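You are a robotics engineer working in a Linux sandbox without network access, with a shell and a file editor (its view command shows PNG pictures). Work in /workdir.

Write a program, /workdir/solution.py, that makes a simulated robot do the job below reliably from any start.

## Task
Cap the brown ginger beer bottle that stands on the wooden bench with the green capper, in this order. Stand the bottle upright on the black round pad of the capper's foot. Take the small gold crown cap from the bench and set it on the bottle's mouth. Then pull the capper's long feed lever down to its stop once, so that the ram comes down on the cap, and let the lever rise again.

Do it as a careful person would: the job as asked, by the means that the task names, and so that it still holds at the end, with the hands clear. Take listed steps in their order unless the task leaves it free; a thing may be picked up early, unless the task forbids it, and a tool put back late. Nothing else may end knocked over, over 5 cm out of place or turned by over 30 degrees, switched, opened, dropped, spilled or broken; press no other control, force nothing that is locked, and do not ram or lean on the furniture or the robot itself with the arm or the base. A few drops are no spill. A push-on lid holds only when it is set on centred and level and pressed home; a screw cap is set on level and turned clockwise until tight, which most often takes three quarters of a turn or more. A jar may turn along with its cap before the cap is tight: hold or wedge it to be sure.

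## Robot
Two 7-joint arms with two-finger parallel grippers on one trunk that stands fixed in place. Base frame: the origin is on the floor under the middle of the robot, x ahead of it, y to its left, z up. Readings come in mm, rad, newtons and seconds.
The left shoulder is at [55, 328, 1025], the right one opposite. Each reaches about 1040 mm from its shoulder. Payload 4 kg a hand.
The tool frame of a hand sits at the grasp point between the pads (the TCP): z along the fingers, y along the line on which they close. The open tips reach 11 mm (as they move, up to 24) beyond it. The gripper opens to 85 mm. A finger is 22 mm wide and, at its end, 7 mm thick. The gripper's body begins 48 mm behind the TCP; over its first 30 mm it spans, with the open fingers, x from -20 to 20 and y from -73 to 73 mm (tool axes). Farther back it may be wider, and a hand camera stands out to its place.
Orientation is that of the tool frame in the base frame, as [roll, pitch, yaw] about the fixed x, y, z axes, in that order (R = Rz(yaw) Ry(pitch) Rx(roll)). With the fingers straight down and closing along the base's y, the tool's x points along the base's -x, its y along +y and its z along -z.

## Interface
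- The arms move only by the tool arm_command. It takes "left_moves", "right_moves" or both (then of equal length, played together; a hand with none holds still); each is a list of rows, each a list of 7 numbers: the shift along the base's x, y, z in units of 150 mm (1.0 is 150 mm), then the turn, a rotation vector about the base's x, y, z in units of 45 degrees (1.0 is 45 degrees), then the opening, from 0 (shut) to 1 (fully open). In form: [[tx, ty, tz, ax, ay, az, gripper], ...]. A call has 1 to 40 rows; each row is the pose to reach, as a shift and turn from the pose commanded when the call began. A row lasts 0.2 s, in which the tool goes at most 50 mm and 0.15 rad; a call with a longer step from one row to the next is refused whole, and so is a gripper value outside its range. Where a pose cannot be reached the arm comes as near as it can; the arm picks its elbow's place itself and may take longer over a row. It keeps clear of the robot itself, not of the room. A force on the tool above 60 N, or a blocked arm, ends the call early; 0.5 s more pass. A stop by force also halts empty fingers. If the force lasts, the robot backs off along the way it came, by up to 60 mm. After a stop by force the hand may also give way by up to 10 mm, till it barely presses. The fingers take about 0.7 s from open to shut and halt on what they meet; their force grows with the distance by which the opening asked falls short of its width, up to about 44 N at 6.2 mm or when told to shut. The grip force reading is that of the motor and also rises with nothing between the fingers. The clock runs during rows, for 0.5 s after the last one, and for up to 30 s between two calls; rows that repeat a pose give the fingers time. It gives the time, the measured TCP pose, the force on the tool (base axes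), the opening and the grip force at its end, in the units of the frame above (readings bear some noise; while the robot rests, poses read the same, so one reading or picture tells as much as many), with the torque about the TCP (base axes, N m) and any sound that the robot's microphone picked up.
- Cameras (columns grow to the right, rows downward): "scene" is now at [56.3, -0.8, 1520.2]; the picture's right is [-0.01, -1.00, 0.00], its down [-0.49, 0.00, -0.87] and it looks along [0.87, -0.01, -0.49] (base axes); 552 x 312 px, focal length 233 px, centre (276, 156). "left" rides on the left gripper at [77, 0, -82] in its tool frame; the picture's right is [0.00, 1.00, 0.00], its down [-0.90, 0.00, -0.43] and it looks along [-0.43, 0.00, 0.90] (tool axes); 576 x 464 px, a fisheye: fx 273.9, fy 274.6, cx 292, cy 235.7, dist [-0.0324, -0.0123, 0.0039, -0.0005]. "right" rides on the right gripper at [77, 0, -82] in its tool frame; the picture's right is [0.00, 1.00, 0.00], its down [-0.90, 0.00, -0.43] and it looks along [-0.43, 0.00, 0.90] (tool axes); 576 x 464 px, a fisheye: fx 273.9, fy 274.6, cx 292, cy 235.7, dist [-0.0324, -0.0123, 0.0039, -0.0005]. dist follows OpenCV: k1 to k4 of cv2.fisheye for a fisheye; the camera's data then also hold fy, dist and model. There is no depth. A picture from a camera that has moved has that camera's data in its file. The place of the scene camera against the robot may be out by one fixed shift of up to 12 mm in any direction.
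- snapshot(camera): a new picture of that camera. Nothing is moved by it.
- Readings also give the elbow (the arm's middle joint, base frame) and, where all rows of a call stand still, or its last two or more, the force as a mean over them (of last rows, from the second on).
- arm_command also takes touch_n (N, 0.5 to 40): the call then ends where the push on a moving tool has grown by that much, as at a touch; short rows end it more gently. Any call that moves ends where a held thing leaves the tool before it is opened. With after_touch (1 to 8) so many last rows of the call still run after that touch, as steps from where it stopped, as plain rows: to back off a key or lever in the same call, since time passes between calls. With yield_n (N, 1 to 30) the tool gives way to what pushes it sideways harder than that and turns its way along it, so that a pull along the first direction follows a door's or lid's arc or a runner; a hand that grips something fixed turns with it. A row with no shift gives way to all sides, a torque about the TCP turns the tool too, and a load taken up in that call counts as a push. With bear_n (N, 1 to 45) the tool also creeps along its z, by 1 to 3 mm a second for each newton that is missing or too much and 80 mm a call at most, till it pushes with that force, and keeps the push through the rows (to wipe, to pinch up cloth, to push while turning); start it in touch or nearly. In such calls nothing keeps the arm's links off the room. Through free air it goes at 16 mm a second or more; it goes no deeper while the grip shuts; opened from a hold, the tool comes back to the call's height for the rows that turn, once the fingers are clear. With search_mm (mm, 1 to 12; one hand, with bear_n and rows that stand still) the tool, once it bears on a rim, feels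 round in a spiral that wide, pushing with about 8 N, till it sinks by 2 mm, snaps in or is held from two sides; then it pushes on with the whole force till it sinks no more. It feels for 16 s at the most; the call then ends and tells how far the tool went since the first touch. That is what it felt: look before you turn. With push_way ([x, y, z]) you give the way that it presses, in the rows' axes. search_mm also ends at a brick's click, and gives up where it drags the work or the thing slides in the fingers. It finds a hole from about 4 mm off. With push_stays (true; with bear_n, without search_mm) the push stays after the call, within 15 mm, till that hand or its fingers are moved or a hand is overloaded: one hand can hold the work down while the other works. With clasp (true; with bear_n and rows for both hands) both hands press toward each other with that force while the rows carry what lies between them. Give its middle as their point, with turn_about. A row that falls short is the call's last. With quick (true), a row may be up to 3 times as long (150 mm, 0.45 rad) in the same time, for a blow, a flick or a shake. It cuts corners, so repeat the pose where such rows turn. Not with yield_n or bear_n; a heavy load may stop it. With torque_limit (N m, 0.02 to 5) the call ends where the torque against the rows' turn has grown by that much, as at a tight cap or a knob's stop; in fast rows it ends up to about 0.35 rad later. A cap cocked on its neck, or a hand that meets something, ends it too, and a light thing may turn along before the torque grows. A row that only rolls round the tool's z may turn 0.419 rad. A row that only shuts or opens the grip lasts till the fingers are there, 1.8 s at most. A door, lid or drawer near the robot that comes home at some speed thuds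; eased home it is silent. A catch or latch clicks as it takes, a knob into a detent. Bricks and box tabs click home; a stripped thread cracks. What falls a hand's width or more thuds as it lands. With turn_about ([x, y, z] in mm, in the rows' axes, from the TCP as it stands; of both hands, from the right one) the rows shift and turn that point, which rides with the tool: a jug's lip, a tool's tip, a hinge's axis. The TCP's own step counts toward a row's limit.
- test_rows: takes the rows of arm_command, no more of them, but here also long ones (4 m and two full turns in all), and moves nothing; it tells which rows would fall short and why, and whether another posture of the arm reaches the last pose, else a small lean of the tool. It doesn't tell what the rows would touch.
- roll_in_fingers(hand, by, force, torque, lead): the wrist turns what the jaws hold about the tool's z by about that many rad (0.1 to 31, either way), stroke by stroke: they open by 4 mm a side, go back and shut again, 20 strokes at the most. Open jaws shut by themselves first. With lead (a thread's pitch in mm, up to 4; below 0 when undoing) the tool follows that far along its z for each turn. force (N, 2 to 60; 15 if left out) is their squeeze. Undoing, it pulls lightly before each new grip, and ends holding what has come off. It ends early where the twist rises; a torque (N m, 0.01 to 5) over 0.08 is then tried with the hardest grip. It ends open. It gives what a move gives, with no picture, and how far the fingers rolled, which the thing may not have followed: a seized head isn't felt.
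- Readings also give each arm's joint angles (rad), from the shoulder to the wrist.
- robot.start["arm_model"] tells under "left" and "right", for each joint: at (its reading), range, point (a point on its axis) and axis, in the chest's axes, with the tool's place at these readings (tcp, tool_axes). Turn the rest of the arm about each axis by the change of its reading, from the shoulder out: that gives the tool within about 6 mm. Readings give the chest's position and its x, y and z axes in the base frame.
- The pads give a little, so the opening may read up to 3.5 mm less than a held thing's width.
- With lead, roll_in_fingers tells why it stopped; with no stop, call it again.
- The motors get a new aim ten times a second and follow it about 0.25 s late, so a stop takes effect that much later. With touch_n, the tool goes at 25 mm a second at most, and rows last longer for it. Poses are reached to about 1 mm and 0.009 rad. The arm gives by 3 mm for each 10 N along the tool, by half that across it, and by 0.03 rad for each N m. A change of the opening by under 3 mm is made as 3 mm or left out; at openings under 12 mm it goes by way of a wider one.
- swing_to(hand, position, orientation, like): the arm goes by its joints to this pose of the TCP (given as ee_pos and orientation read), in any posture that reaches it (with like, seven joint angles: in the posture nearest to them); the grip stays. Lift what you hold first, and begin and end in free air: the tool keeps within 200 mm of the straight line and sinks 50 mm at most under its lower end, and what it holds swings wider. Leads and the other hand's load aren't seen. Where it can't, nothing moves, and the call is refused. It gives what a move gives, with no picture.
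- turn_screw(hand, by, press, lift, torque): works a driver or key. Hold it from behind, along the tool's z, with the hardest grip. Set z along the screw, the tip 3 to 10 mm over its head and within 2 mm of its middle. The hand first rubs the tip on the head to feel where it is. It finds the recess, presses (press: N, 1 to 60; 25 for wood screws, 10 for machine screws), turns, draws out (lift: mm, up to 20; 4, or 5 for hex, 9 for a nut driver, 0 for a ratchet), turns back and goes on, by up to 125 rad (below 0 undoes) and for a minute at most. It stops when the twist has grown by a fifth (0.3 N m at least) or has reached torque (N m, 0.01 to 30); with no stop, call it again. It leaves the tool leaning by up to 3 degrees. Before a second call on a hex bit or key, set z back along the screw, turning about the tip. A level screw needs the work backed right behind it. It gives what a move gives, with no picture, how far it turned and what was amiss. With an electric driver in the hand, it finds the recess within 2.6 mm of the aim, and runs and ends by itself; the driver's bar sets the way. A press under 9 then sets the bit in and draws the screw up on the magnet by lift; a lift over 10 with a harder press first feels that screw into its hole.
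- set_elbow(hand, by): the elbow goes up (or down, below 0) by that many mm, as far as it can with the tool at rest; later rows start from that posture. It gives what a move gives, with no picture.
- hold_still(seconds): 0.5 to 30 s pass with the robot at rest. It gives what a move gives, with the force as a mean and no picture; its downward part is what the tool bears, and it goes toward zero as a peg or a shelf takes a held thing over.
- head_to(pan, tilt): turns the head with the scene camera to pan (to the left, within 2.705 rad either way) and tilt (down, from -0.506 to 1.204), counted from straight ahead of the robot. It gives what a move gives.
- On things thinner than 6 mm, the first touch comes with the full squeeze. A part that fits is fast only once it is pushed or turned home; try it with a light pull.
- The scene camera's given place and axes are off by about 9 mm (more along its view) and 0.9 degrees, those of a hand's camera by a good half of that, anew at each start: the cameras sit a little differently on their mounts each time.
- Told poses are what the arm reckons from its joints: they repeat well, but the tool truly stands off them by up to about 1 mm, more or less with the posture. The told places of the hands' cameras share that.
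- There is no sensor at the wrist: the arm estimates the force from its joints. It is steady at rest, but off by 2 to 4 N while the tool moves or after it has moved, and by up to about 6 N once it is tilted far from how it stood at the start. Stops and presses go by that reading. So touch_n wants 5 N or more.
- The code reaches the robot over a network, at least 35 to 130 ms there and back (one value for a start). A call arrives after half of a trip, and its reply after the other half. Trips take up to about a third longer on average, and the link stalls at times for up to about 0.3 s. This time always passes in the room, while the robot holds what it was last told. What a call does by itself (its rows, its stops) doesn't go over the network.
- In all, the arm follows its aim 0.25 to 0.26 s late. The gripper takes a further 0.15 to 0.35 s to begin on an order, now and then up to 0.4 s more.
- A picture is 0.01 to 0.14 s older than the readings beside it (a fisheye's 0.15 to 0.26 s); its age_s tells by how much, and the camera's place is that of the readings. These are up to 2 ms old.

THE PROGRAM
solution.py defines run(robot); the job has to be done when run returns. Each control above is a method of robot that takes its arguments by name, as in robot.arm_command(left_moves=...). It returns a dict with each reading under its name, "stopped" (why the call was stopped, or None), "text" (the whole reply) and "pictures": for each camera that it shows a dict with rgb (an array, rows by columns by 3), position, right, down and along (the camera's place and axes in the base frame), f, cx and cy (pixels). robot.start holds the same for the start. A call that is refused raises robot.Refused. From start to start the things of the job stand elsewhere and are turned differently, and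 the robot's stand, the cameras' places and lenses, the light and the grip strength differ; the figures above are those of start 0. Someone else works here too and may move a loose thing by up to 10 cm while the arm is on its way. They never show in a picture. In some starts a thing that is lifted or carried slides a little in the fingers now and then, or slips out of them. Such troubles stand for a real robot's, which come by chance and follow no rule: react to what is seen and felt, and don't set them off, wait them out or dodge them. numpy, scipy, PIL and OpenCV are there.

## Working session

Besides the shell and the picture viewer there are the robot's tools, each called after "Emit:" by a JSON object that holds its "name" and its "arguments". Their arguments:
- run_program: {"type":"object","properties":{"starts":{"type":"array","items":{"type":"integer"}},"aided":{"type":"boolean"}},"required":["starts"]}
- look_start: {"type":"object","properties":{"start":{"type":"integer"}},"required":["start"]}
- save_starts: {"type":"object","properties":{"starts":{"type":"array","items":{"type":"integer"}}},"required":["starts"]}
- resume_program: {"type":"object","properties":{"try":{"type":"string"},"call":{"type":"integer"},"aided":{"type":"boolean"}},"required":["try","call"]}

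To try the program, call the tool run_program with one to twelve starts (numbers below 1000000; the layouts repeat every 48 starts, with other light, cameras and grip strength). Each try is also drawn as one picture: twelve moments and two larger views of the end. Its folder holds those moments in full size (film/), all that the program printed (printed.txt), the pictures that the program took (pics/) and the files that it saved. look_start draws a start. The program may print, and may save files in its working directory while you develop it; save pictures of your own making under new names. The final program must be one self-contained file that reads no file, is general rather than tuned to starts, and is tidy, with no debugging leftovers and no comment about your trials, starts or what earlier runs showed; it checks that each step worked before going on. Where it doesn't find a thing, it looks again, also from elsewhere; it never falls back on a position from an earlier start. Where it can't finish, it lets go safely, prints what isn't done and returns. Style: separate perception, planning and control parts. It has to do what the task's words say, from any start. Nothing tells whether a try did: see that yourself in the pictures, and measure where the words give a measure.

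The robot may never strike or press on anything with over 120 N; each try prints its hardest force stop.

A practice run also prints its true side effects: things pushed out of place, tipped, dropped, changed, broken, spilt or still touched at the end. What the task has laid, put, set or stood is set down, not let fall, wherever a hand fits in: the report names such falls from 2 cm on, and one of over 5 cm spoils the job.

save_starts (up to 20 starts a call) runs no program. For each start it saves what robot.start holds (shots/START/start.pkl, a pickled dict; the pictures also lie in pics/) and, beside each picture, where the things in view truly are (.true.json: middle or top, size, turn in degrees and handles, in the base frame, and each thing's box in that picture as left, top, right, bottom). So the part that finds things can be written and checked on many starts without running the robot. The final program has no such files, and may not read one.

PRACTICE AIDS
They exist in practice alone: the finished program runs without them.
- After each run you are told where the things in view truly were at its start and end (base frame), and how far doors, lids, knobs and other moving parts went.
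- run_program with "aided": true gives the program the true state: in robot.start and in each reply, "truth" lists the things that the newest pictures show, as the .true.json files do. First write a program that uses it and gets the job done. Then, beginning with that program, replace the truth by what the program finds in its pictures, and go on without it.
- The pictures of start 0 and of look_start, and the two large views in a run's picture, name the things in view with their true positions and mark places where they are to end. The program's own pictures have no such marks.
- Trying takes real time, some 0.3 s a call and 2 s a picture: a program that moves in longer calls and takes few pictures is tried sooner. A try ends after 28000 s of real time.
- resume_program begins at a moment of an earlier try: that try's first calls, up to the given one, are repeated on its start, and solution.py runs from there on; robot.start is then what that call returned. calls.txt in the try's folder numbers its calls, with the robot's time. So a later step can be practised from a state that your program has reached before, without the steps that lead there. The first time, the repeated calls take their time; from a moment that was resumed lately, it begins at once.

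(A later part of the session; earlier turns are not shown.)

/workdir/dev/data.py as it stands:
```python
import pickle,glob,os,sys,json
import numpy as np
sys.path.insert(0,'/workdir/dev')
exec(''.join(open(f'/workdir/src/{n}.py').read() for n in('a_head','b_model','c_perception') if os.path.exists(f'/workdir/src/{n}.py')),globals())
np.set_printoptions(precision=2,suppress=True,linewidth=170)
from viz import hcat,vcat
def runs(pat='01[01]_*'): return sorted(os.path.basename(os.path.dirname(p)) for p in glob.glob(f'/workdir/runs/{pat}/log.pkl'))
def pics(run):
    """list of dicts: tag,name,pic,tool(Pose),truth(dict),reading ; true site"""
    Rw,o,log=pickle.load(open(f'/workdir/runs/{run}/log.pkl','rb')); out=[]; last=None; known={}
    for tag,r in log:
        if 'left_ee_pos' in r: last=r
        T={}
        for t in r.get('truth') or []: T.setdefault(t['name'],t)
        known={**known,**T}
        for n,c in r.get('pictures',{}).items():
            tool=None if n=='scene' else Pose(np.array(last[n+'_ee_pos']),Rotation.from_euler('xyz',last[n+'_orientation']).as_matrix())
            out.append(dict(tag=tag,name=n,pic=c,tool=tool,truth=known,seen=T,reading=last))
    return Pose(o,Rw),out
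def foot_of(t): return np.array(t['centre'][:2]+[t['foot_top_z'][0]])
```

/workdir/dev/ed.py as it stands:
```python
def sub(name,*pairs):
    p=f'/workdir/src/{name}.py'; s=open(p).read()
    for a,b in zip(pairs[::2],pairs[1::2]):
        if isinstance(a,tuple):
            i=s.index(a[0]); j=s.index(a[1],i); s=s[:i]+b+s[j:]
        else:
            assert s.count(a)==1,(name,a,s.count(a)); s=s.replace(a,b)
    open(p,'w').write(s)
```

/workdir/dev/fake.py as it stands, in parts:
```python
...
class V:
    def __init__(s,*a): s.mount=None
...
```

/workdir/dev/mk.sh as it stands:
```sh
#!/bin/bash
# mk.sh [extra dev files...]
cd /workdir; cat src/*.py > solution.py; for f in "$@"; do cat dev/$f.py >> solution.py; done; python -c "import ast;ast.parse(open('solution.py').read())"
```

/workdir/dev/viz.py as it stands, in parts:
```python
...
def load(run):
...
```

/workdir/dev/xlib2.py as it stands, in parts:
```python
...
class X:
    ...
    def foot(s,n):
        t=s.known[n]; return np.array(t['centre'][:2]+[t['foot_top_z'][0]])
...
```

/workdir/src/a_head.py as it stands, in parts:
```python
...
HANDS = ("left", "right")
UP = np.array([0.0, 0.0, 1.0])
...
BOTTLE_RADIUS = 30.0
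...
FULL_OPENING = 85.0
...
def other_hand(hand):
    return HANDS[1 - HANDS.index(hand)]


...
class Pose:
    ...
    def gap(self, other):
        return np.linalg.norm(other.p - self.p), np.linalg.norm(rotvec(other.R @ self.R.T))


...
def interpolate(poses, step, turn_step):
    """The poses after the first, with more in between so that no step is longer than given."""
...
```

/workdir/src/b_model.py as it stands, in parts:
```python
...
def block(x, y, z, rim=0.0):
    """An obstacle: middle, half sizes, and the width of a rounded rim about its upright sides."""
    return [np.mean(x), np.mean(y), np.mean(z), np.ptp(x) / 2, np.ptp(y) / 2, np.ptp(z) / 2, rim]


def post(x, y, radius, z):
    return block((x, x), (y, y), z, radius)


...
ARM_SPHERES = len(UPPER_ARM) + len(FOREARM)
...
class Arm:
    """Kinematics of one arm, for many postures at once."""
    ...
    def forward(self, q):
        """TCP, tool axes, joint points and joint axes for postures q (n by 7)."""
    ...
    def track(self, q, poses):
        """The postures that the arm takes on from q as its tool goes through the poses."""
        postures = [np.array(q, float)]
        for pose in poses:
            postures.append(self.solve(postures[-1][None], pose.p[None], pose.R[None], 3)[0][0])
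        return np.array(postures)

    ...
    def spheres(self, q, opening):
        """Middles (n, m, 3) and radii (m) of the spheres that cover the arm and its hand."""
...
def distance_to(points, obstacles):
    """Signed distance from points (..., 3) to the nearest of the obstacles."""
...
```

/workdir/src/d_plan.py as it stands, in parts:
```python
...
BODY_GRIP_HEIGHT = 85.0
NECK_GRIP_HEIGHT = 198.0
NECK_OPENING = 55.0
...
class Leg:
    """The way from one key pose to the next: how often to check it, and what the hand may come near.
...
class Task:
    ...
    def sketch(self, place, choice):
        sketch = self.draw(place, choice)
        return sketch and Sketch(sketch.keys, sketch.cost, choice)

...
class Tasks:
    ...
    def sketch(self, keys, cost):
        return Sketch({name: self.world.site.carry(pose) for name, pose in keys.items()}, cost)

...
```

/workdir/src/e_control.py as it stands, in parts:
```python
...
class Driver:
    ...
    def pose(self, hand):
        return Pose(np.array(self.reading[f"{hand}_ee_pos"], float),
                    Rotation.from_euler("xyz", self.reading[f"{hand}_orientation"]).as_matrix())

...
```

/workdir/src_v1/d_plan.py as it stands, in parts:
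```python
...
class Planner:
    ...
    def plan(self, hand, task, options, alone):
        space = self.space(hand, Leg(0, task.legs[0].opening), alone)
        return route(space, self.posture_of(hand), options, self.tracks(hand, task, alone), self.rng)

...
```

```bash
cd /workdir/dev; python lg.py 025_start167 118 150; python - <<'E'
import pickle,numpy as np
np.set_printoptions(precision=2,suppress=True,linewidth=200)
R,o,log=pickle.load(open(f'/workdir/runs/025_start167/log.pkl','rb'))
for k in list(range(79,96))+list(range(118,150)):
    tag,r=log[k]
    if 'left_moves' in r.get('kw',{}): print(k,np.array(r['left_joint angles']),r['left_elbow'],[l for l in r['text'].split('\n') if not l.startswith(('left_','right_','time','chest','head','left joints','right joints'))])
E
```

```text
118 snapshot:set_cap<set_cap           tle[  -1.    0. 1029.]t0 cap[   0.    1. 1133.]t0
119 arm_command:follow<arrive         r t220.6 p[-216.2   39.3 1580.6] F[-1. -1.  3.] w44.8 n17
120 arm_command:arrive<arrive         l t221.7 p[ -73.   568.1 1113.9] F[-1.  1.  0.] w60.4 n1
121 arm_command:follow<arrive         l t225.8 p[-100.3  814.4 1286.2] F[-3.  1. -1.] w60.4 n17
122 arm_command:follow<arrive         l t230.8 p[-574.   882.5 1473.7] F[-4.  3. -3.] w60.4 n22
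123 arm_command:follow<arrive         l t235.6 p[-756.   519.3 1562.1] F[ 0.  5. -2.] w60.4 n21
124 arm_command:follow<arrive         l t237.4 p[-677.9  461.4 1623.1] F[-0.  5. -1.] w60.4 n15
125 arm_command:follow<arrive         l t238.2 p[-677.5  461.1 1623.1] F[-0.  5. -1.] w60.4 n22
126 arm_command:follow<arrive         l t238.9 p[-677.7  461.2 1623. ] F[-0.  5. -1.] w60.4 n19
127 arm_command:follow<arrive         l t244.2 p[-1077.8   716.8  1719.8] F[-1.  2. -2.] w60.4 n38
128 arm_command:follow<arrive         l t245.9 p[-1079.5   717.3  1718.2] F[-1.  2. -2.] w60.4 n38
129 arm_command:follow<arrive         l t251.1 p[-741.4  520.5 1775.9] F[-2.  4. -2.] w60.4 n22
130 arm_command:follow<arrive         l t253.1 p[-635.8  461.4 1752.7] F[-2.  4. -2.] w60.4 n17
131 arm_command:follow<arrive         l t253.8 p[-636.3  461.5 1752.8] F[-2.  4. -2.] w60.4 n20
132 arm_command:follow<arrive         l t258.4 p[-956.5  671.1 1795.8] F[ 1.  5. -2.] w60.4 n38
133 arm_command:follow<arrive         l t261.1 p[-959.2  670.5 1793.8] F[ 3.  2. -2.] w60.4 n36
134 arm_command:follow<arrive         l t266.1 p[-765.8  682.6 1863. ] F[ 1.  4. -2.] w60.4 n21
135 arm_command:follow<arrive         l t269.1 p[-632.5  838.8 1891.8] F[ 1.  4. -2.] w60.4 n12
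136 arm_command:follow<arrive         l t271.4 p[-670.8  878.4 1869.4] F[-0.  4. -2.] w60.4 n34
137 arm_command:follow<arrive         l t276.2 p[-404.9  653.9 1608.2] F[ 1.  5. -1.] w60.4 n19
138 arm_command:follow<arrive         l t279.4 p[-327.   637.8 1438.3] F[ 0.  2. -0.] w60.4 n13
139 arm_command:follow<arrive         l t281.9 p[-411.1  801.4 1435.7] F[-1.  3.  0.] w60.4 n38
140 arm_command:follow<arrive         l t285.5 p[-336.9  577.3 1394.2] F[ 1.  2. -0.] w60.4 n15
141 arm_command:follow<arrive         l t287.6 p[-354.2  607.6 1391.1] F[ 0.  1. -0.] w60.4 n39
142 arm_command:follow<arrive         l t290.8 p[-107.1  445.9 1453.9] F[2. 1. 0.] w60.4 n25
143 arm_command:follow<arrive         l t293.2 p[ -70.7  344.1 1355.9] F[0. 2. 4.] w60.4 n11 STOP  the force on the tool passed it
144 arm_command:follow<arrive         l t297.6 p[ -68.   348.7 1449.9] F[3. 0. 1.] w60.4 n12
145 arm_command:follow<arrive         l t300.9 p[-157.7  269.5 1620.1] F[2. 2. 0.] w60.4 n13
146 arm_command:follow<arrive         l t303.8 p[-131.    96.4 1547.1] F[3. 3. 0.] w60.4 n12
147 arm_command:follow<arrive         l t306.8 p[ -32.7   50.  1479.5] F[ 3.  1. -0.] w60.4 n12
148 arm_command:follow<arrive         l t308.2 p[  -9.9   52.9 1471.1] F[3. 0. 0.] w60.4 n4
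149 arm_command:take<pull_lever       l t310.7 p[  -6.   -27.9 1441.8] F[4. 2. 1.] w60.4 n10 a0.3 r165 L-0.0
150 arm_command:take<pull_lever       l t312.3 p[  -5.3  -27.6 1441.9] F[5. 2. 0.] w23.6 n1 a0.1 r165 L0.0
83 [-1.74 -0.07 -1.61  1.48 -0.3   1.59 -2.24] [54.0, 291.0, 1444.0] ['stops so far: 1']
84 [-1.88 -0.18 -1.68  0.91 -0.16  1.61 -1.78] [74.0, 246.8, 1437.1] ['stops so far: 1']
85 [-1.01 -0.29 -1.11  1.26  0.62  1.37 -1.28] [-14.8, 227.1, 1425.9] ['stops so far: 1']
86 [-0.55 -0.6  -0.56  1.55  0.78  1.18 -0.78] [-147.0, 208.9, 1370.9] ['stops so far: 1']
87 [-0.04 -0.99 -0.07  1.75  0.71  1.31 -0.4 ] [-291.8, 321.2, 1254.9] ['stops so far: 1']
88 [ 0.51 -1.27  0.48  1.94  0.73  1.45 -0.02] [-287.0, 531.0, 1153.0] ['stops so far: 1']
89 [ 0.65 -1.32  0.6   1.99  0.76  1.47  0.06] [-261.2, 579.9, 1134.0] ['stops so far: 1']
120 [ 0.65 -1.32  0.6   1.99  0.76  1.48  0.07] [-260.0, 580.8, 1133.1] ['stops so far: 1']
121 [ 0.35 -1.54  0.31  1.98  1.4   1.25  0.42] [-333.1, 480.9, 1041.1] ['stops so far: 1']
122 [-0.07 -1.78 -0.06  2.    2.14  0.89  0.99] [-350.9, 309.0, 937.9] ['stops so far: 1']
123 [-0.47 -1.72 -0.29  1.91  2.3   0.43  1.32] [-313.0, 146.9, 960.0] ['stops so far: 1']
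124 [-0.54 -1.57 -0.27  1.84  2.11  0.29  1.3 ] [-303.9, 119.0, 1025.0] ["left hand out of reach, approached as far as the arm can: row 6 (row 6: the arm would meet the robot's body; short by 23.0 mm and 0.052 rad)", 'stops so far: 1']
125 [-0.54 -1.57 -0.27  1.84  2.11  0.29  1.3 ] [-303.9, 119.0, 1025.0] ["left hand out of reach, approached as far as the arm can: row 1 (row 1: the arm would meet the robot's body; short by 23.0 mm and 0.052 rad)", 'stops so far: 1']
126 [-0.54 -1.57 -0.27  1.84  2.11  0.29  1.3 ] [-303.9, 119.0, 1025.0] ["left hand out of reach, approached as far as the arm can: row 1 (row 1: the arm would meet the robot's body; short by 22.0 mm and 0.052 rad)", 'stops so far: 1']
127 [-0.58 -0.77  0.06  0.05  2.24  0.43  1.85] [-187.0, 173.9, 1328.0] ['left hand out of reach, approached as far as the arm can: row 15 (row 15: joint 4 at its end (1 is at the shoulder); short by 32.0 mm and 0.087 rad)', 'stops so far: 1']
128 [-0.58 -0.77  0.06  0.06  2.24  0.43  1.85] [-188.0, 173.1, 1326.1] ['left hand out of reach, approached as far as the arm can: row 1 (row 1: joint 4 at its end (1 is at the shoulder); short by 35.0 mm and 0.105 rad)', 'stops so far: 1']
129 [-0.67 -1.16 -0.35  1.17  1.62  0.67  1.71] [-248.1, 95.2, 1188.9] ['stops so far: 1']
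130 [-0.58 -1.14 -0.51  1.24  1.33  0.8   1.84] [-263.9, 124.0, 1196.9] ["left hand out of reach, approached as far as the arm can: row 7 (row 7: the arm would meet the robot's body; short by 8.0 mm and 0.017 rad)", 'stops so far: 1']
131 [-0.58 -1.14 -0.51  1.24  1.33  0.8   1.84] [-263.9, 124.0, 1196.9] ["left hand out of reach, approached as far as the arm can: row 1 (row 1: the arm would meet the robot's body; short by 32.0 mm and 0.122 rad)", 'stops so far: 1']
132 [-0.26 -0.84  0.19  0.04  2.22 -0.69  1.81] [-244.9, 256.0, 1305.3] ['left hand out of reach, approached as far as the arm can: row 12 (row 12: joint 4 at its end (1 is at the shoulder); short by 12.0 mm and 0.035 rad)', 'stops so far: 1']
133 [-0.25 -0.84  0.21  0.03  2.2  -0.69  1.83] [-243.9, 257.1, 1306.0] ['left hand out of reach, approached as far as the arm can: row 1 (row 1: joint 4 at its end (1 is at the shoulder); short by 33.0 mm and 0.087 rad)', 'stops so far: 1']
134 [-0.29 -0.93  0.42  0.56  1.98 -0.61  0.76] [-262.9, 238.1, 1277.9] ['stops so far: 1']
135 [ 0.   -0.85  0.58  0.52  1.9  -0.49 -0.09] [-255.0, 336.8, 1303.1] ['stops so far: 1']
136 [ 0.13 -0.78  0.97  0.04  2.08 -0.74 -0.3 ] [-227.9, 376.0, 1328.1] ['left hand out of reach, approached as far as the arm can: row 4 (row 4: joint 4 at its end (1 is at the shoulder); short by 21.0 mm and 0.122 rad)', 'stops so far: 1']
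137 [-0.49 -1.03  0.83  1.13  2.34 -1.42 -0.5 ] [-258.9, 169.0, 1246.1] ['stops so far: 1']
138 [-0.45 -0.83  0.94  1.06  2.67 -1.95 -0.63] [-218.8, 203.0, 1312.9] ['stops so far: 1']
139 [-0.11 -1.06  0.84  0.59  3.06 -2.05 -0.42] [-304.0, 296.1, 1233.8] ['left hand out of reach, approached as far as the arm can: row 6 (row 6: joint 5, 6 at its end (1 is at the shoulder); short by 25.0 mm and 0.052 rad)', 'stops so far: 1']
140 [-0.3  -0.87  0.7   1.14  2.82 -2.05 -1.22] [-248.0, 242.0, 1298.0] ['stops so far: 1']
141 [-0.11 -1.    0.48  1.07  3.06 -2.05 -1.42] [-291.0, 299.1, 1254.8] ['left hand out of reach, approached as far as the arm can: row 2 (row 2: joint 5, 6 at its end (1 is at the shoulder); short by 37.0 mm and 0.052 rad)', 'stops so far: 1']
142 [ 0.93 -0.52  0.98  0.69  3.06 -2.05 -1.51] [-57.1, 499.9, 1392.2] ['left hand out of reach, approached as far as the arm can: row 12 (row 12: joint 5, 6 at its end (1 is at the shoulder); short by 23.0 mm and 0.052 rad)', 'stops so far: 1']
143 [ 1.25 -0.54  1.44  1.03  2.79 -1.9  -1.5 ] [4.2, 532.9, 1389.0] ['stops so far: 2, the hardest at 84 N', 'stopped in row 8 (left hand): the force on the tool passed its limit at 84 N (the readings are from after the stop); the commanded pose is now the measured one']
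144 [ 1.16 -0.47  1.37  0.8   2.73 -1.89 -1.47] [-4.0, 504.0, 1403.0] ['stops so far: 2, the hardest at 84 N']
145 [ 0.79 -0.22  1.    0.45  2.59 -1.78 -1.51] [4.1, 397.9, 1436.1] ['stops so far: 2, the hardest at 84 N']
146 [ 0.61 -0.01  0.92  0.72  2.34 -1.55 -1.76] [66.1, 335.8, 1446.0] ['stops so far: 2, the hardest at 84 N']
147 [ 0.3   0.23  1.06  0.91  1.76 -1.6  -1.88] [159.0, 309.1, 1433.0] ['stops so far: 2, the hardest at 84 N']
148 [ 0.22  0.26  1.04  0.94  1.67 -1.62 -1.93] [173.9, 313.1, 1429.9] ['stops so far: 2, the hardest at 84 N']
149 [ 0.33  0.34  1.01  0.94  1.68 -1.46 -1.92] [201.9, 291.2, 1419.1] ['stops so far: 2, the hardest at 84 N']
```

View /workdir/runs/025_start167/film.png

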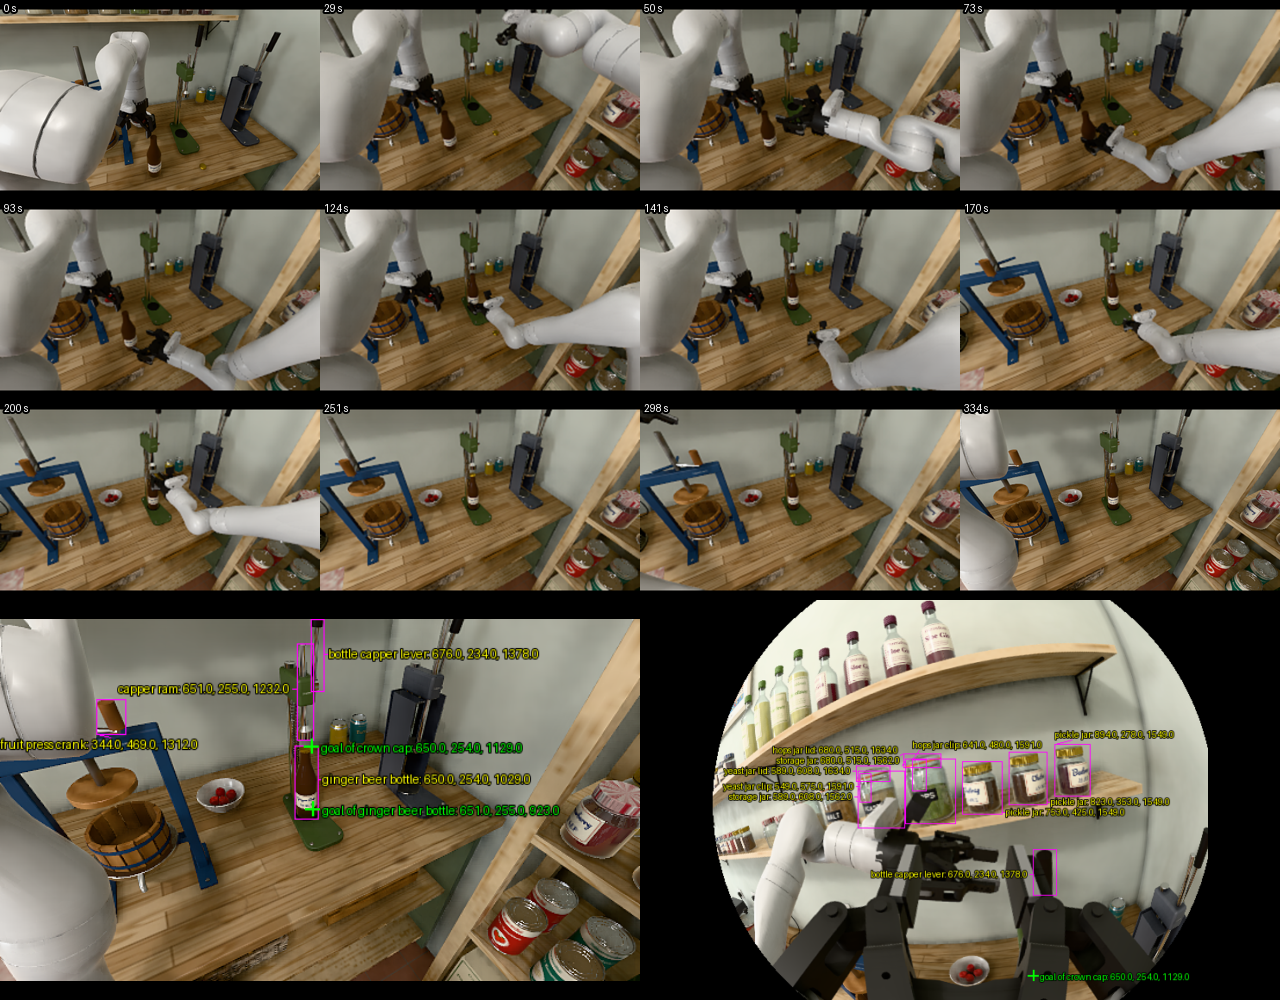

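```bash
cd /workdir/dev; cat > t_short.py <<'E'
from data import *
import re
st=pickle.load(open('/workdir/shots/0/start.pkl','rb'))
chest=Pose(np.array(st['chest position']),np.array(st['chest axes']).T); arms={h:Arm(st['arm_model'][h],chest) for h in HANDS}
n=0; minx=[]
for f in sorted(glob.glob('/workdir/runs/*/log.pkl')):
    try: R,o,log=pickle.load(open(f,'rb'))
    except Exception: continue
    mx=1e9
    for k,(tag,r) in enumerate(log):
        if 'left_joint angles' not in r: continue
        for h in HANDS:
            m,rad=arms[h].spheres(np.array(r[h+'_joint angles']),85); mx=min(mx,(m[0,ARM_SPHERES-2:,0]-rad[ARM_SPHERES-2:]).min())
        t=r.get('text','')
        if 'out of reach' in t:
            n+=1; line=[l for l in t.split('\n') if 'out of reach' in l][0]; h=line.split()[0]
            if n==1 or k==124: print([x for x in r if not x.startswith(('left','right'))])
            if 'body' in line or '167' not in f:
                m,rad=arms[h].spheres(np.array(r[h+'_joint angles']),85); m=m[0]
                y=arms[h].points[0][1]
                parts=dict(base=[block((-90,190),(-475,475),(0,745))],mast=[post(-40,0,28,(700,1500))],head=[post(5,0,80,(1460,1580))],stand=[post(55,y,52,(700,1175))])
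                print(f[14:-8],k,line[55:150],{n:(int((distance_to(m,b)-rad)[2:].min()),int((distance_to(m,b)-rad)[2:].argmin()+2)) for n,b in parts.items()})
                if 'body' in line and k in(124,130): print(m[[6,11,17,16,12,18]].round())
    if f[14:17]>='015': minx.append((round(mx),f[14:-8]))
print(sorted(minx)[:14])
E
python t_short.py | tail -40
```

```text
['stopped', 'text', 'time_s', 'chest position', 'chest axes', 'head pan, tilt', 'stops so far', 'truth', 'pictures', 'kw']
025_start167 124 n: row 6 (row 6: the arm would meet the robot's body; short by 23.0 mm and 0.052 rad) {'base': (227, 2), 'mast': (71, 22), 'head': (41, 22), 'stand': (38, 2)}
[[-304.  119. 1025.]
 [-188.   87. 1316.]
 [-183.   89. 1357.]
 [-179.   91. 1397.]
 [-163.   98. 1548.]
 [-116.  154. 1515.]]
025_start167 125 n: row 1 (row 1: the arm would meet the robot's body; short by 23.0 mm and 0.052 rad) {'base': (227, 2), 'mast': (71, 22), 'head': (41, 22), 'stand': (38, 2)}
025_start167 126 n: row 1 (row 1: the arm would meet the robot's body; short by 22.0 mm and 0.052 rad) {'base': (227, 2), 'mast': (71, 22), 'head': (41, 22), 'stand': (38, 2)}
025_start167 130 n: row 7 (row 7: the arm would meet the robot's body; short by 8.0 mm and 0.017 rad) {'base': (288, 2), 'mast': (41, 11), 'head': (18, 25), 'stand': (26, 2)}
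[[-264.  124. 1197.]
 [-169.    7. 1473.]
 [-162.   24. 1511.]
 [-157.   40. 1547.]
 [-135.  102. 1684.]
 [ -75.  124. 1637.]]
025_start167 131 n: row 1 (row 1: the arm would meet the robot's body; short by 32.0 mm and 0.122 rad) {'base': (288, 2), 'mast': (42, 11), 'head': (18, 25), 'stand': (26, 2)}
[(-656, '025_start167'), (-317, '023_start120'), (-301, '024_start152'), (-254, '023_start107'), (-199, '017_start10'), (-191, '025_start160'), (-160, '015_start1'), (-158, '021_start110'), (-154, '020_start107'), (-124, '015_start49'), (-112, '021_start128'), (-84, '023_start97'), (-83, '021_start97'), (-78, '015_start21')]
```

```bash
cd /workdir/dev; python lg.py 025_start167 19 34; echo; python lg.py 025_start167 70 82 | cut -c1-150; echo;  python lg.py 025_start169 42 52| cut -c1-150; echo; python lg.py 025_start160 48 56| cut -c1-150
```

```text
19 arm_command:take<take             r t57.1 p[-179.6  199.4  989.2] F[-0. -4.  2.] w85.1 n15
20 arm_command:take<take             r t58.9 p[-179.7  199.5  990.1] F[ 1. -3.  2.] w58.7 n1
21 snapshot:watch<stand_bottle        tle[-176.  202. 1011.]t0 in[21.  0. -0.] cap[-214.  -18.  908.]t0
22 arm_command:stand_bottle<stand_botr t60.6 p[-182.7  198.3 1004. ] F[  1.  -2. -14.] w58.7 n5
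23 snapshot:watch<stand_bottle        tle[-178.  201. 1025.]t3 in[22.  0. -0.] cap[-214.  -18.  908.]t0
24 arm_command:carry_bottle<stand_botr t62.7 p[-183.8  196.9 1004. ] F[-0. -4. -5.] w58.7 n5 STOP  the arm was blocked; the comman
25 snapshot:watch<carry_bottle        tle[-180.  199. 1024.]t3 in[21. -0. -0.] cap[-214.  -18.  908.]t0
26 arm_command:carry_bottle<stand_botr t64.1 p[-183.5  197.2 1005.2] F[ 0. -3. -4.] w58.7 n5 STOP  the force on the tool changed b
27 snapshot:watch<carry_bottle        tle[-180.  199. 1026.]t2 in[21.  0. -1.] cap[-214.  -18.  908.]t0
28 arm_command:carry_bottle<stand_botr t65.5 p[-183.1  197.4 1006.5] F[ 0. -4. -3.] w58.7 n5 STOP  the force on the tool changed b
29 snapshot:watch<carry_bottle        tle[-180.  199. 1027.]t1 in[21. -0. -0.] cap[-214.  -18.  908.]t0
30 arm_command:carry_bottle<stand_botr t66.7 p[-183.3  197.8 1008.3] F[ 0. -3. -3.] w58.7 n4 STOP  the force on the tool changed b
31 snapshot:watch<carry_bottle        tle[-180.  199. 1029.]t0 in[21.  1. -0.] cap[-214.  -18.  908.]t0
32 arm_command:carry_bottle<stand_botr t68.1 p[-182.8  197.9 1009.7] F[-0. -2. -3.] w58.7 n4 STOP  the force on the tool changed b
33 snapshot:watch<carry_bottle        tle[-179.  200. 1031.]t0 in[22.  0. -0.] cap[-214.  -18.  908.]t0
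34 arm_command:put_back<let_go       r t69.3 p[-183.6  198.1 1013.2] F[-0. -2. -5.] w58.7 n3

70 snapshot:come_to<fetch             tle[  -1.    0. 1029.]t0 cap[-214.  -18.  908.]t0 in[-20.  -0.  27.]
71 arm_command:take<take             r t137.5 p[-227.1  -15.1  934.8] F[-1.  0.  2.] w44.5 n3
72 arm_command:take<take             r t139.8 p[-227.3  -15.3  925. ] F[-2.  1.  4.] w44.5 n9 STOP  the force on the tool changed b
73 arm_command:take<take             r t141.1 p[-227.2  -15.3  925. ] F[-2.  1.  4.] w44.5 n4 STOP  the force on the tool changed b
74 arm_command:take<take             r t142.2 p[-227.2  -15.5  926. ] F[-2.  2.  3.] w44.5 n3
75 arm_command:take<take             r t143.4 p[-227.2  -15.5  926.1] F[-2.  2.  3.] w32.5 n1
76 arm_command:set_cap<set_cap       r t144.9 p[-226.6  -15.4  958.1] F[-1.  0.  2.] w32.5 n5
77 snapshot:watch<set_cap             tle[  -1.    0. 1029.]t0 cap[-211.  -19.  941.]t1 in[-7. -0. 22.]
78 arm_command:set_cap<set_cap       r t146.1 p[-229.2  -14.5  968.7] F[-1. -1.  2.] w32.5 n3
79 arm_command:set_cap<set_cap       r t147.5 p[-162.2   -3.5  975.5] F[-2. -0.  4.] w0.0 n8 STOP  the held thing left the tool; t
80 arm_command:open_hand<let_go      r t148.9 p[-161.9   -3.3  975.9] F[-2.  1.  3.] w43.5 n1
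81 arm_command:let_go                r t150.4 p[-187.    -2.   985.6] F[-0.  0.  2.] w43.5 n5
82 snapshot:set_cap<set_cap           tle[  -1.    0. 1029.]t0 cap[-179.  -12.  908.]t0

42 arm_command:take<take             r t76.2 p[-118.1 -241.8  934.2] F[0. 0. 2.] w43.6 n3
43 arm_command:take<take             r t78.5 p[-117.7 -242.   926.7] F[-1.  1.  3.] w43.6 n9 STOP  the force on the tool changed b
44 arm_command:take<take             r t79.9 p[-117.7 -241.8  926.9] F[-1.  1.  3.] w43.6 n5 STOP  the force on the tool changed b
45 arm_command:take<take             r t81.0 p[-117.5 -241.7  928. ] F[-1.  0.  2.] w43.6 n3
46 arm_command:take<take             r t82.7 p[-117.6 -241.8  928.1] F[-1.  1.  2.] w33.8 n1
47 arm_command:set_cap<set_cap       r t84.3 p[-117.5 -241.1  958.6] F[ 0.  2. -1.] w33.8 n5
48 snapshot:watch<set_cap             tle[   1.   -1. 1029.]t0 cap[-112. -252.  939.]t0 in[-11.   1.  20.]
49 arm_command:set_cap<set_cap       r t86.5 p[-172.  -146.9  968.9] F[-1.  1.  2.] w19.1 n9 STOP  the held thing left the tool; t
50 arm_command:open_hand<let_go      r t88.2 p[-172.  -146.9  968.9] F[-1.  1.  2.] w44.6 n1
51 arm_command:let_go                r t89.8 p[-185.2 -125.4  978.8] F[-2.  1.  1.] w44.6 n5
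52 snapshot:set_cap<set_cap           tle[   1.   -1. 1029.]t0 cap[-157. -173.  908.]t0

48 arm_command:take<take             r t98.3 p[-225.1 -146.1  934.5] F[-1. -2.  2.] w44.4 n3
49 arm_command:take<take             r t100.6 p[-224.9 -145.8  926. ] F[-2. -1.  3.] w44.4 n9 STOP  the force on the tool changed b
50 arm_command:take<take             r t102.1 p[-225.  -145.5  926. ] F[-2. -1.  4.] w44.4 n5 STOP  the force on the tool changed b
51 arm_command:take<take             r t103.3 p[-225.  -145.8  927.2] F[-1. -0.  3.] w44.4 n3
52 arm_command:take<take             r t104.7 p[-225.  -145.8  927.4] F[-1. -0.  3.] w32.0 n1
53 arm_command:set_cap<set_cap       r t106.2 p[-224.2 -146.4  958.7] F[-2. -1.  0.] w0.0 n5 STOP  the held thing left the tool; t
54 arm_command:open_hand<let_go      r t107.8 p[-224.2 -146.4  958.4] F[-2. -1.  0.] w43.6 n1
55 arm_command:let_go                r t109.4 p[-246.  -134.   968.4] F[-1. -0.  0.] w43.6 n5
56 snapshot:set_cap<set_cap           tle[   0.    1. 1029.]t0 cap[-211. -153.  908.]t0
```

```bash
cd /workdir; cat > /tmp/e.py <<'E'
import sys; sys.path.insert(0,'/workdir/dev')
from ed import sub
sub('b_model','''def apart(a, a_radii, b, b_radii):
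''','''def bottle_spheres(tcp, grip_height):
    """Middles (n, m, 3) and radii (m) of the spheres that cover a bottle held upright at the points tcp."""
    heights, radii = np.array([(30, 34), (75, 34), (115, 34), (150, 24), (175, 17), (200, 17)], float).T
    return tcp[:, None] + (heights - grip_height)[:, None] * UP, radii


def apart(a, a_radii, b, b_radii):
''','''    with less room to spare; its fingertips may touch the `met` ones. `doubt` is how far the
    site may be off.
''','''    with less room to spare; its fingertips may touch the `met` ones. The leg tells the hand's
    opening, what it carries, and how far the site may be off.
''','''    def __init__(self, arm, site, far, near, met, other_arm, opening, doubt):
        self.arm, self.site, self.far, self.near, self.met = arm, site, far, near, met
        self.other_arm, self.opening, self.doubt = other_arm, opening, doubt
        x, y, z = arm.points[0]
        self.stand = [post(x, y, 52, (700, z + 150))]
''','''    def __init__(self, arm, site, far, near, met, other_arm, leg):
        self.arm, self.site, self.far, self.near, self.met = arm, site, far, near, met
        self.other_arm, self.leg = other_arm, leg
        x, y, z = arm.points[0]
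        self.barred_to_hand = [post(x, y, 52, (700, z + 150)), post(5, 0, 130, (1420, 1680)),
                               block((-1200, -40), (-260, 260), (0, 2400)), block((-1200, -330), (-1500, 1500), (0, 2400))]
''','self.arm.spheres(q, self.opening)','self.arm.spheres(q, self.leg.opening)','self.stand) -','self.barred_to_hand) -',
'''        return np.minimum(room - self.doubt, np''','''        if self.leg.grip_height:
            own.append(apart(*bottle_spheres(self.arm.forward(q)[0], self.leg.grip_height), *self.other_arm))
        return np.minimum(room - self.leg.doubt, np''')
sub('b_model','''block((-1200, -40), (-260, 260), (0, 2400)), block((-1200, -330), (-1500, 1500), (0, 2400))]''','''block((-900, -40), (-260, 260), (0, 2400)), block((-900, -330), (-900, 900), (0, 2400))]''')
sub('d_plan','''    With `wide`, the arm keeps off every place to which the loose bottle may have been moved.
''','''    With `wide`, the arm keeps off every place to which the loose bottle may have been moved.
    With a `grip_height`, the hand carries the bottle, held that far above its foot.
''','''    doubt: float = 0.0

''','''    doubt: float = 0.0
    grip_height: float = 0.0

''','''        legs += [Leg(n, 2 * BOTTLE_RADIUS, **close) for n in (1, 2, 8, 2)]
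''','''        legs += [Leg(n, 2 * BOTTLE_RADIUS, grip_height=BODY_GRIP_HEIGHT, **close) for n in (1, 2, 8, 2)]
''','''            legs += [Leg(n, NECK_OPENING, near=("fruit press",), without=("bottle",)) for n in (3, 2, 1, 8, 1, 2)]
''','''            legs += [Leg(n, NECK_OPENING, near=("fruit press",), without=("bottle",), grip_height=NECK_GRIP_HEIGHT)
                     for n in (3, 2, 1, 8, 1, 2)]
''','other_arm, leg.opening, leg.doubt)','other_arm, leg)',
'''        arm, hand = self.arms[plan.hand], other_hand(plan.hand)
        work = arm.track(plan.posture, interpolate(list(plan.sketch.keys.values()), 40, 0.15))
        middles, radii = arm.spheres(np.vstack([plan.trail[::-2], work]), FULL_OPENING)
        sweep = middles[:, radii > 18].reshape(1, -1, 3), np.tile(radii[radii > 18] + 10, len(middles))
        space, now''','''        hand, sweep = other_hand(plan.hand), self.sweep(plan)
        space, now''','''    def make_way(self, plan):
''','''    def sweep(self, plan):
        """Spheres that cover all the room that a plan's arm and its load pass through."""
        arm, keys = self.arms[plan.hand], list(plan.sketch.keys.values())
        work = arm.track(plan.posture, interpolate(keys, 40, 0.15))
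        middles, radii = arm.spheres(np.vstack([plan.trail[::-2], work]), FULL_OPENING)
        parts = [(middles[:, radii > 18], radii[radii > 18] + 10)]
        parts += [bottle_spheres(np.linspace(a.p, b.p, 5), leg.grip_height)
                  for a, b, leg in zip(keys, keys[1:], plan.task.legs[1:]) if leg.grip_height]
        return (np.hstack([middles.reshape(1, -1, 3) for middles, _ in parts]),
                np.hstack([np.tile(radii, len(middles)) for middles, radii in parts]))

    def make_way(self, plan):
''')
sub('e_control','''            self.aim[hand] = self.pose(hand) if self.reading["stopped"] else part[-1]
            if self.reading["stopped"]:
                return self.reading["stopped"]
''','''            fell_short = "out of reach" in self.reading["text"] or self.pose(hand).gap(part[-1])[0] > 50
            stopped = self.reading["stopped"] or fell_short and "the arm could not go all the way"
            self.aim[hand] = self.pose(hand) if stopped else part[-1]
            if stopped:
                return stopped
''')
E
python /tmp/e.py; dev/mk.sh spy; awk 'length>120{print FILENAME":"FNR": "length}' src/*.py; cat dev/fake.py
```

```text
"""kinematic stand-in for the robot, to test planning: fake.py seed layouts...  (seed>0 scatters the things)"""
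import sys,pickle,glob,json,time
exec(''.join(open(f).read() for f in sorted(glob.glob('/workdir/src/*.py'))),globals())
np.set_printoptions(precision=0,suppress=True,linewidth=170)
class V:
    def __init__(s,*a): s.mount=None
View=V; T={}; LOG=[]
find_capper=lambda v:T['site']; refine_site=lambda v,s:(s,1); calibrate=lambda v,s,p:(s,np.zeros(7))
spot=lambda k,v,p:T[k].copy(); measure=lambda k,v,g,*a:(g,[1]*len(v)); in_fingers=lambda k,v,b,p:(b,1); shows_flutes=lambda v,p:T.get('up',False)
class FD(Driver):
    def send(s,h,poses,**o):
        arm=s.arms[h]; Q=arm.track(s.posture(h),interpolate([s.aim[h],*poses],12,0.04)); q=Q[-1]+s.rng.normal(size=7)*0
        s.reading=dict(s.reading); s.reading[h+'_joint angles']=q; s.aim[h]=poses[-1]; s.n+=1
        if arm.pose(q).gap(poses[-1])[0]>3: LOG.append('SHORT')
        s.reading[h+'_ee_pos']=poses[-1].p; s.reading[h+'_orientation']=Rotation.from_matrix(poses[-1].R).as_euler('xyz')
        g=T['site'].local(poses[-1].apply(LEVER_IN_HAND))-LEVER_PIVOT
        s.reading[h+'_wrist_force']=np.array([0,0,70.*(s.opening[h]==0 and g[2]>0 and np.arctan2(-g[0],g[2])>1.09)])
    def feel(s,h,key,force=6,speed=1): s.send(h,[key]); return False
    def lower(s,h,p): s.send(h,[p]); return 0
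    def grip(s,h,o):
        p=s.aim[h]; w=o
        if o==0:
            w=33 if p.p[2]<945 else 59 if p.p[2]<1050 else 24; k=THE_CAP if w==33 else THE_BOTTLE; s.held=(k,p.local(T[k])) if p.p[2]<1200 else None
        elif s.held: T[s.held[0]]=p.apply(s.held[1]); T[s.held[0]][2]=round(T[s.held[0]][2]/18-905/18)*18+905; s.held=None
        s.opening[h]=o; s.reading=dict(s.reading); s.reading[h+'_gripper_width']=w; return w
    def turn_head(s,*a): pass
class FJ(Job):
    def look(s,c): return V()
    def inspect(s): pass
    def slide_cap(s,plan): Job.slide_cap(s,plan); T[THE_CAP]=s.world.places[THE_CAP]; T[THE_CAP][2]=905; s.driver.held=None; LOG.append(str(s.world.local(THE_CAP)[:2]))
    def flip_cap(s,plan): Job.flip_cap(s,plan); T['up']=False; T[THE_CAP]=s.world.places[THE_CAP]; LOG.append(str(s.world.local(THE_CAP)[:2]))
    def shift_bottle(s,plan): Job.shift_bottle(s,plan); LOG.append(str(s.world.local(THE_BOTTLE)[:2]))
    def arrive(s,plan):
        ok=Job.arrive(s,plan); k=list(plan.sketch.keys)
        LOG.append(('D'+plan.task.detour if plan.task.detour else 'S' if 'first' in k else 'C' if 'facing' in k else 'B' if 'out' in k else 'L' if 'grip' in k else 'V')+plan.hand[0]+f'{plan.room:.0f}'+(f'/{np.degrees(plan.sketch.choice[0]):.0f}' if 'pull 1' in k else '')+('a' if plan.aside is not None else '')+('' if ok else '!')); return ok
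def setup(n,seed=0):
    d=pickle.load(open(f'/workdir/shots/{n}/start.pkl','rb')); K={}
    for f in glob.glob(f'/workdir/shots/{n}/pics/*.true.json'):
        j=json.load(open(f))
        for t in j['things'] if isinstance(j,dict) else j: K.setdefault(t['name'],t)
    f=K['bottle capper foot']; S=T['site']=site_at(*f['top'][:2],np.radians(f['yaw']+90)); rng=np.random.default_rng(seed*100+n)
    for k,name in((THE_BOTTLE,'ginger beer bottle'),(THE_CAP,'crown cap')):
        p=np.array(K[name]['centre'][:2]+[905.])
        while seed:
            q=p+rng.uniform(40,100)*heading(rng.uniform(0,6.3)); l=S.local(q); r=35 if k is THE_BOTTLE else 22
            if l[0]>-282+r and min(distance_to(l+z*UP,[b for n_,bs in WORKSHOP.items() if n_!='bench' for b in bs]) for z in((10,100,200) if k is THE_BOTTLE else (5,)))>r: p=q; break
        T[k]=p
    if seed>=100:
        T['up']=True
        while True:
            l=np.array([rng.uniform(-200,60),rng.uniform(-130,130),905.]); l[2]=921 if on_foot(l) else 905
            if np.hypot(*l[:2])>47 and distance_to(l+4*UP,WORKSHOP['column']+(WORKSHOP['foot'] if l[2]<910 else []))>16: break
        T[THE_CAP]=S.apply(l)
    R=type('R',(),dict(start=d,Refused=ValueError))
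    globals()['Driver']=FD; job=FJ(R); job.driver.arms=job.planner.arms; job.driver.held=None; job.driver.rng=rng; job.driver.n=0
    return job
if __name__=='__main__':
    for n in map(int,sys.argv[2:]):
        job=setup(n,int(sys.argv[1])); LOG.clear(); t=time.time(); at=[T['site'].local(T[k])[:2] for k in(THE_BOTTLE,THE_CAP)]; job.SETBACKS=3
        job.run(); print(n,*at,' '.join(LOG),f'{time.time()-t:.0f}s',flush=True)
```

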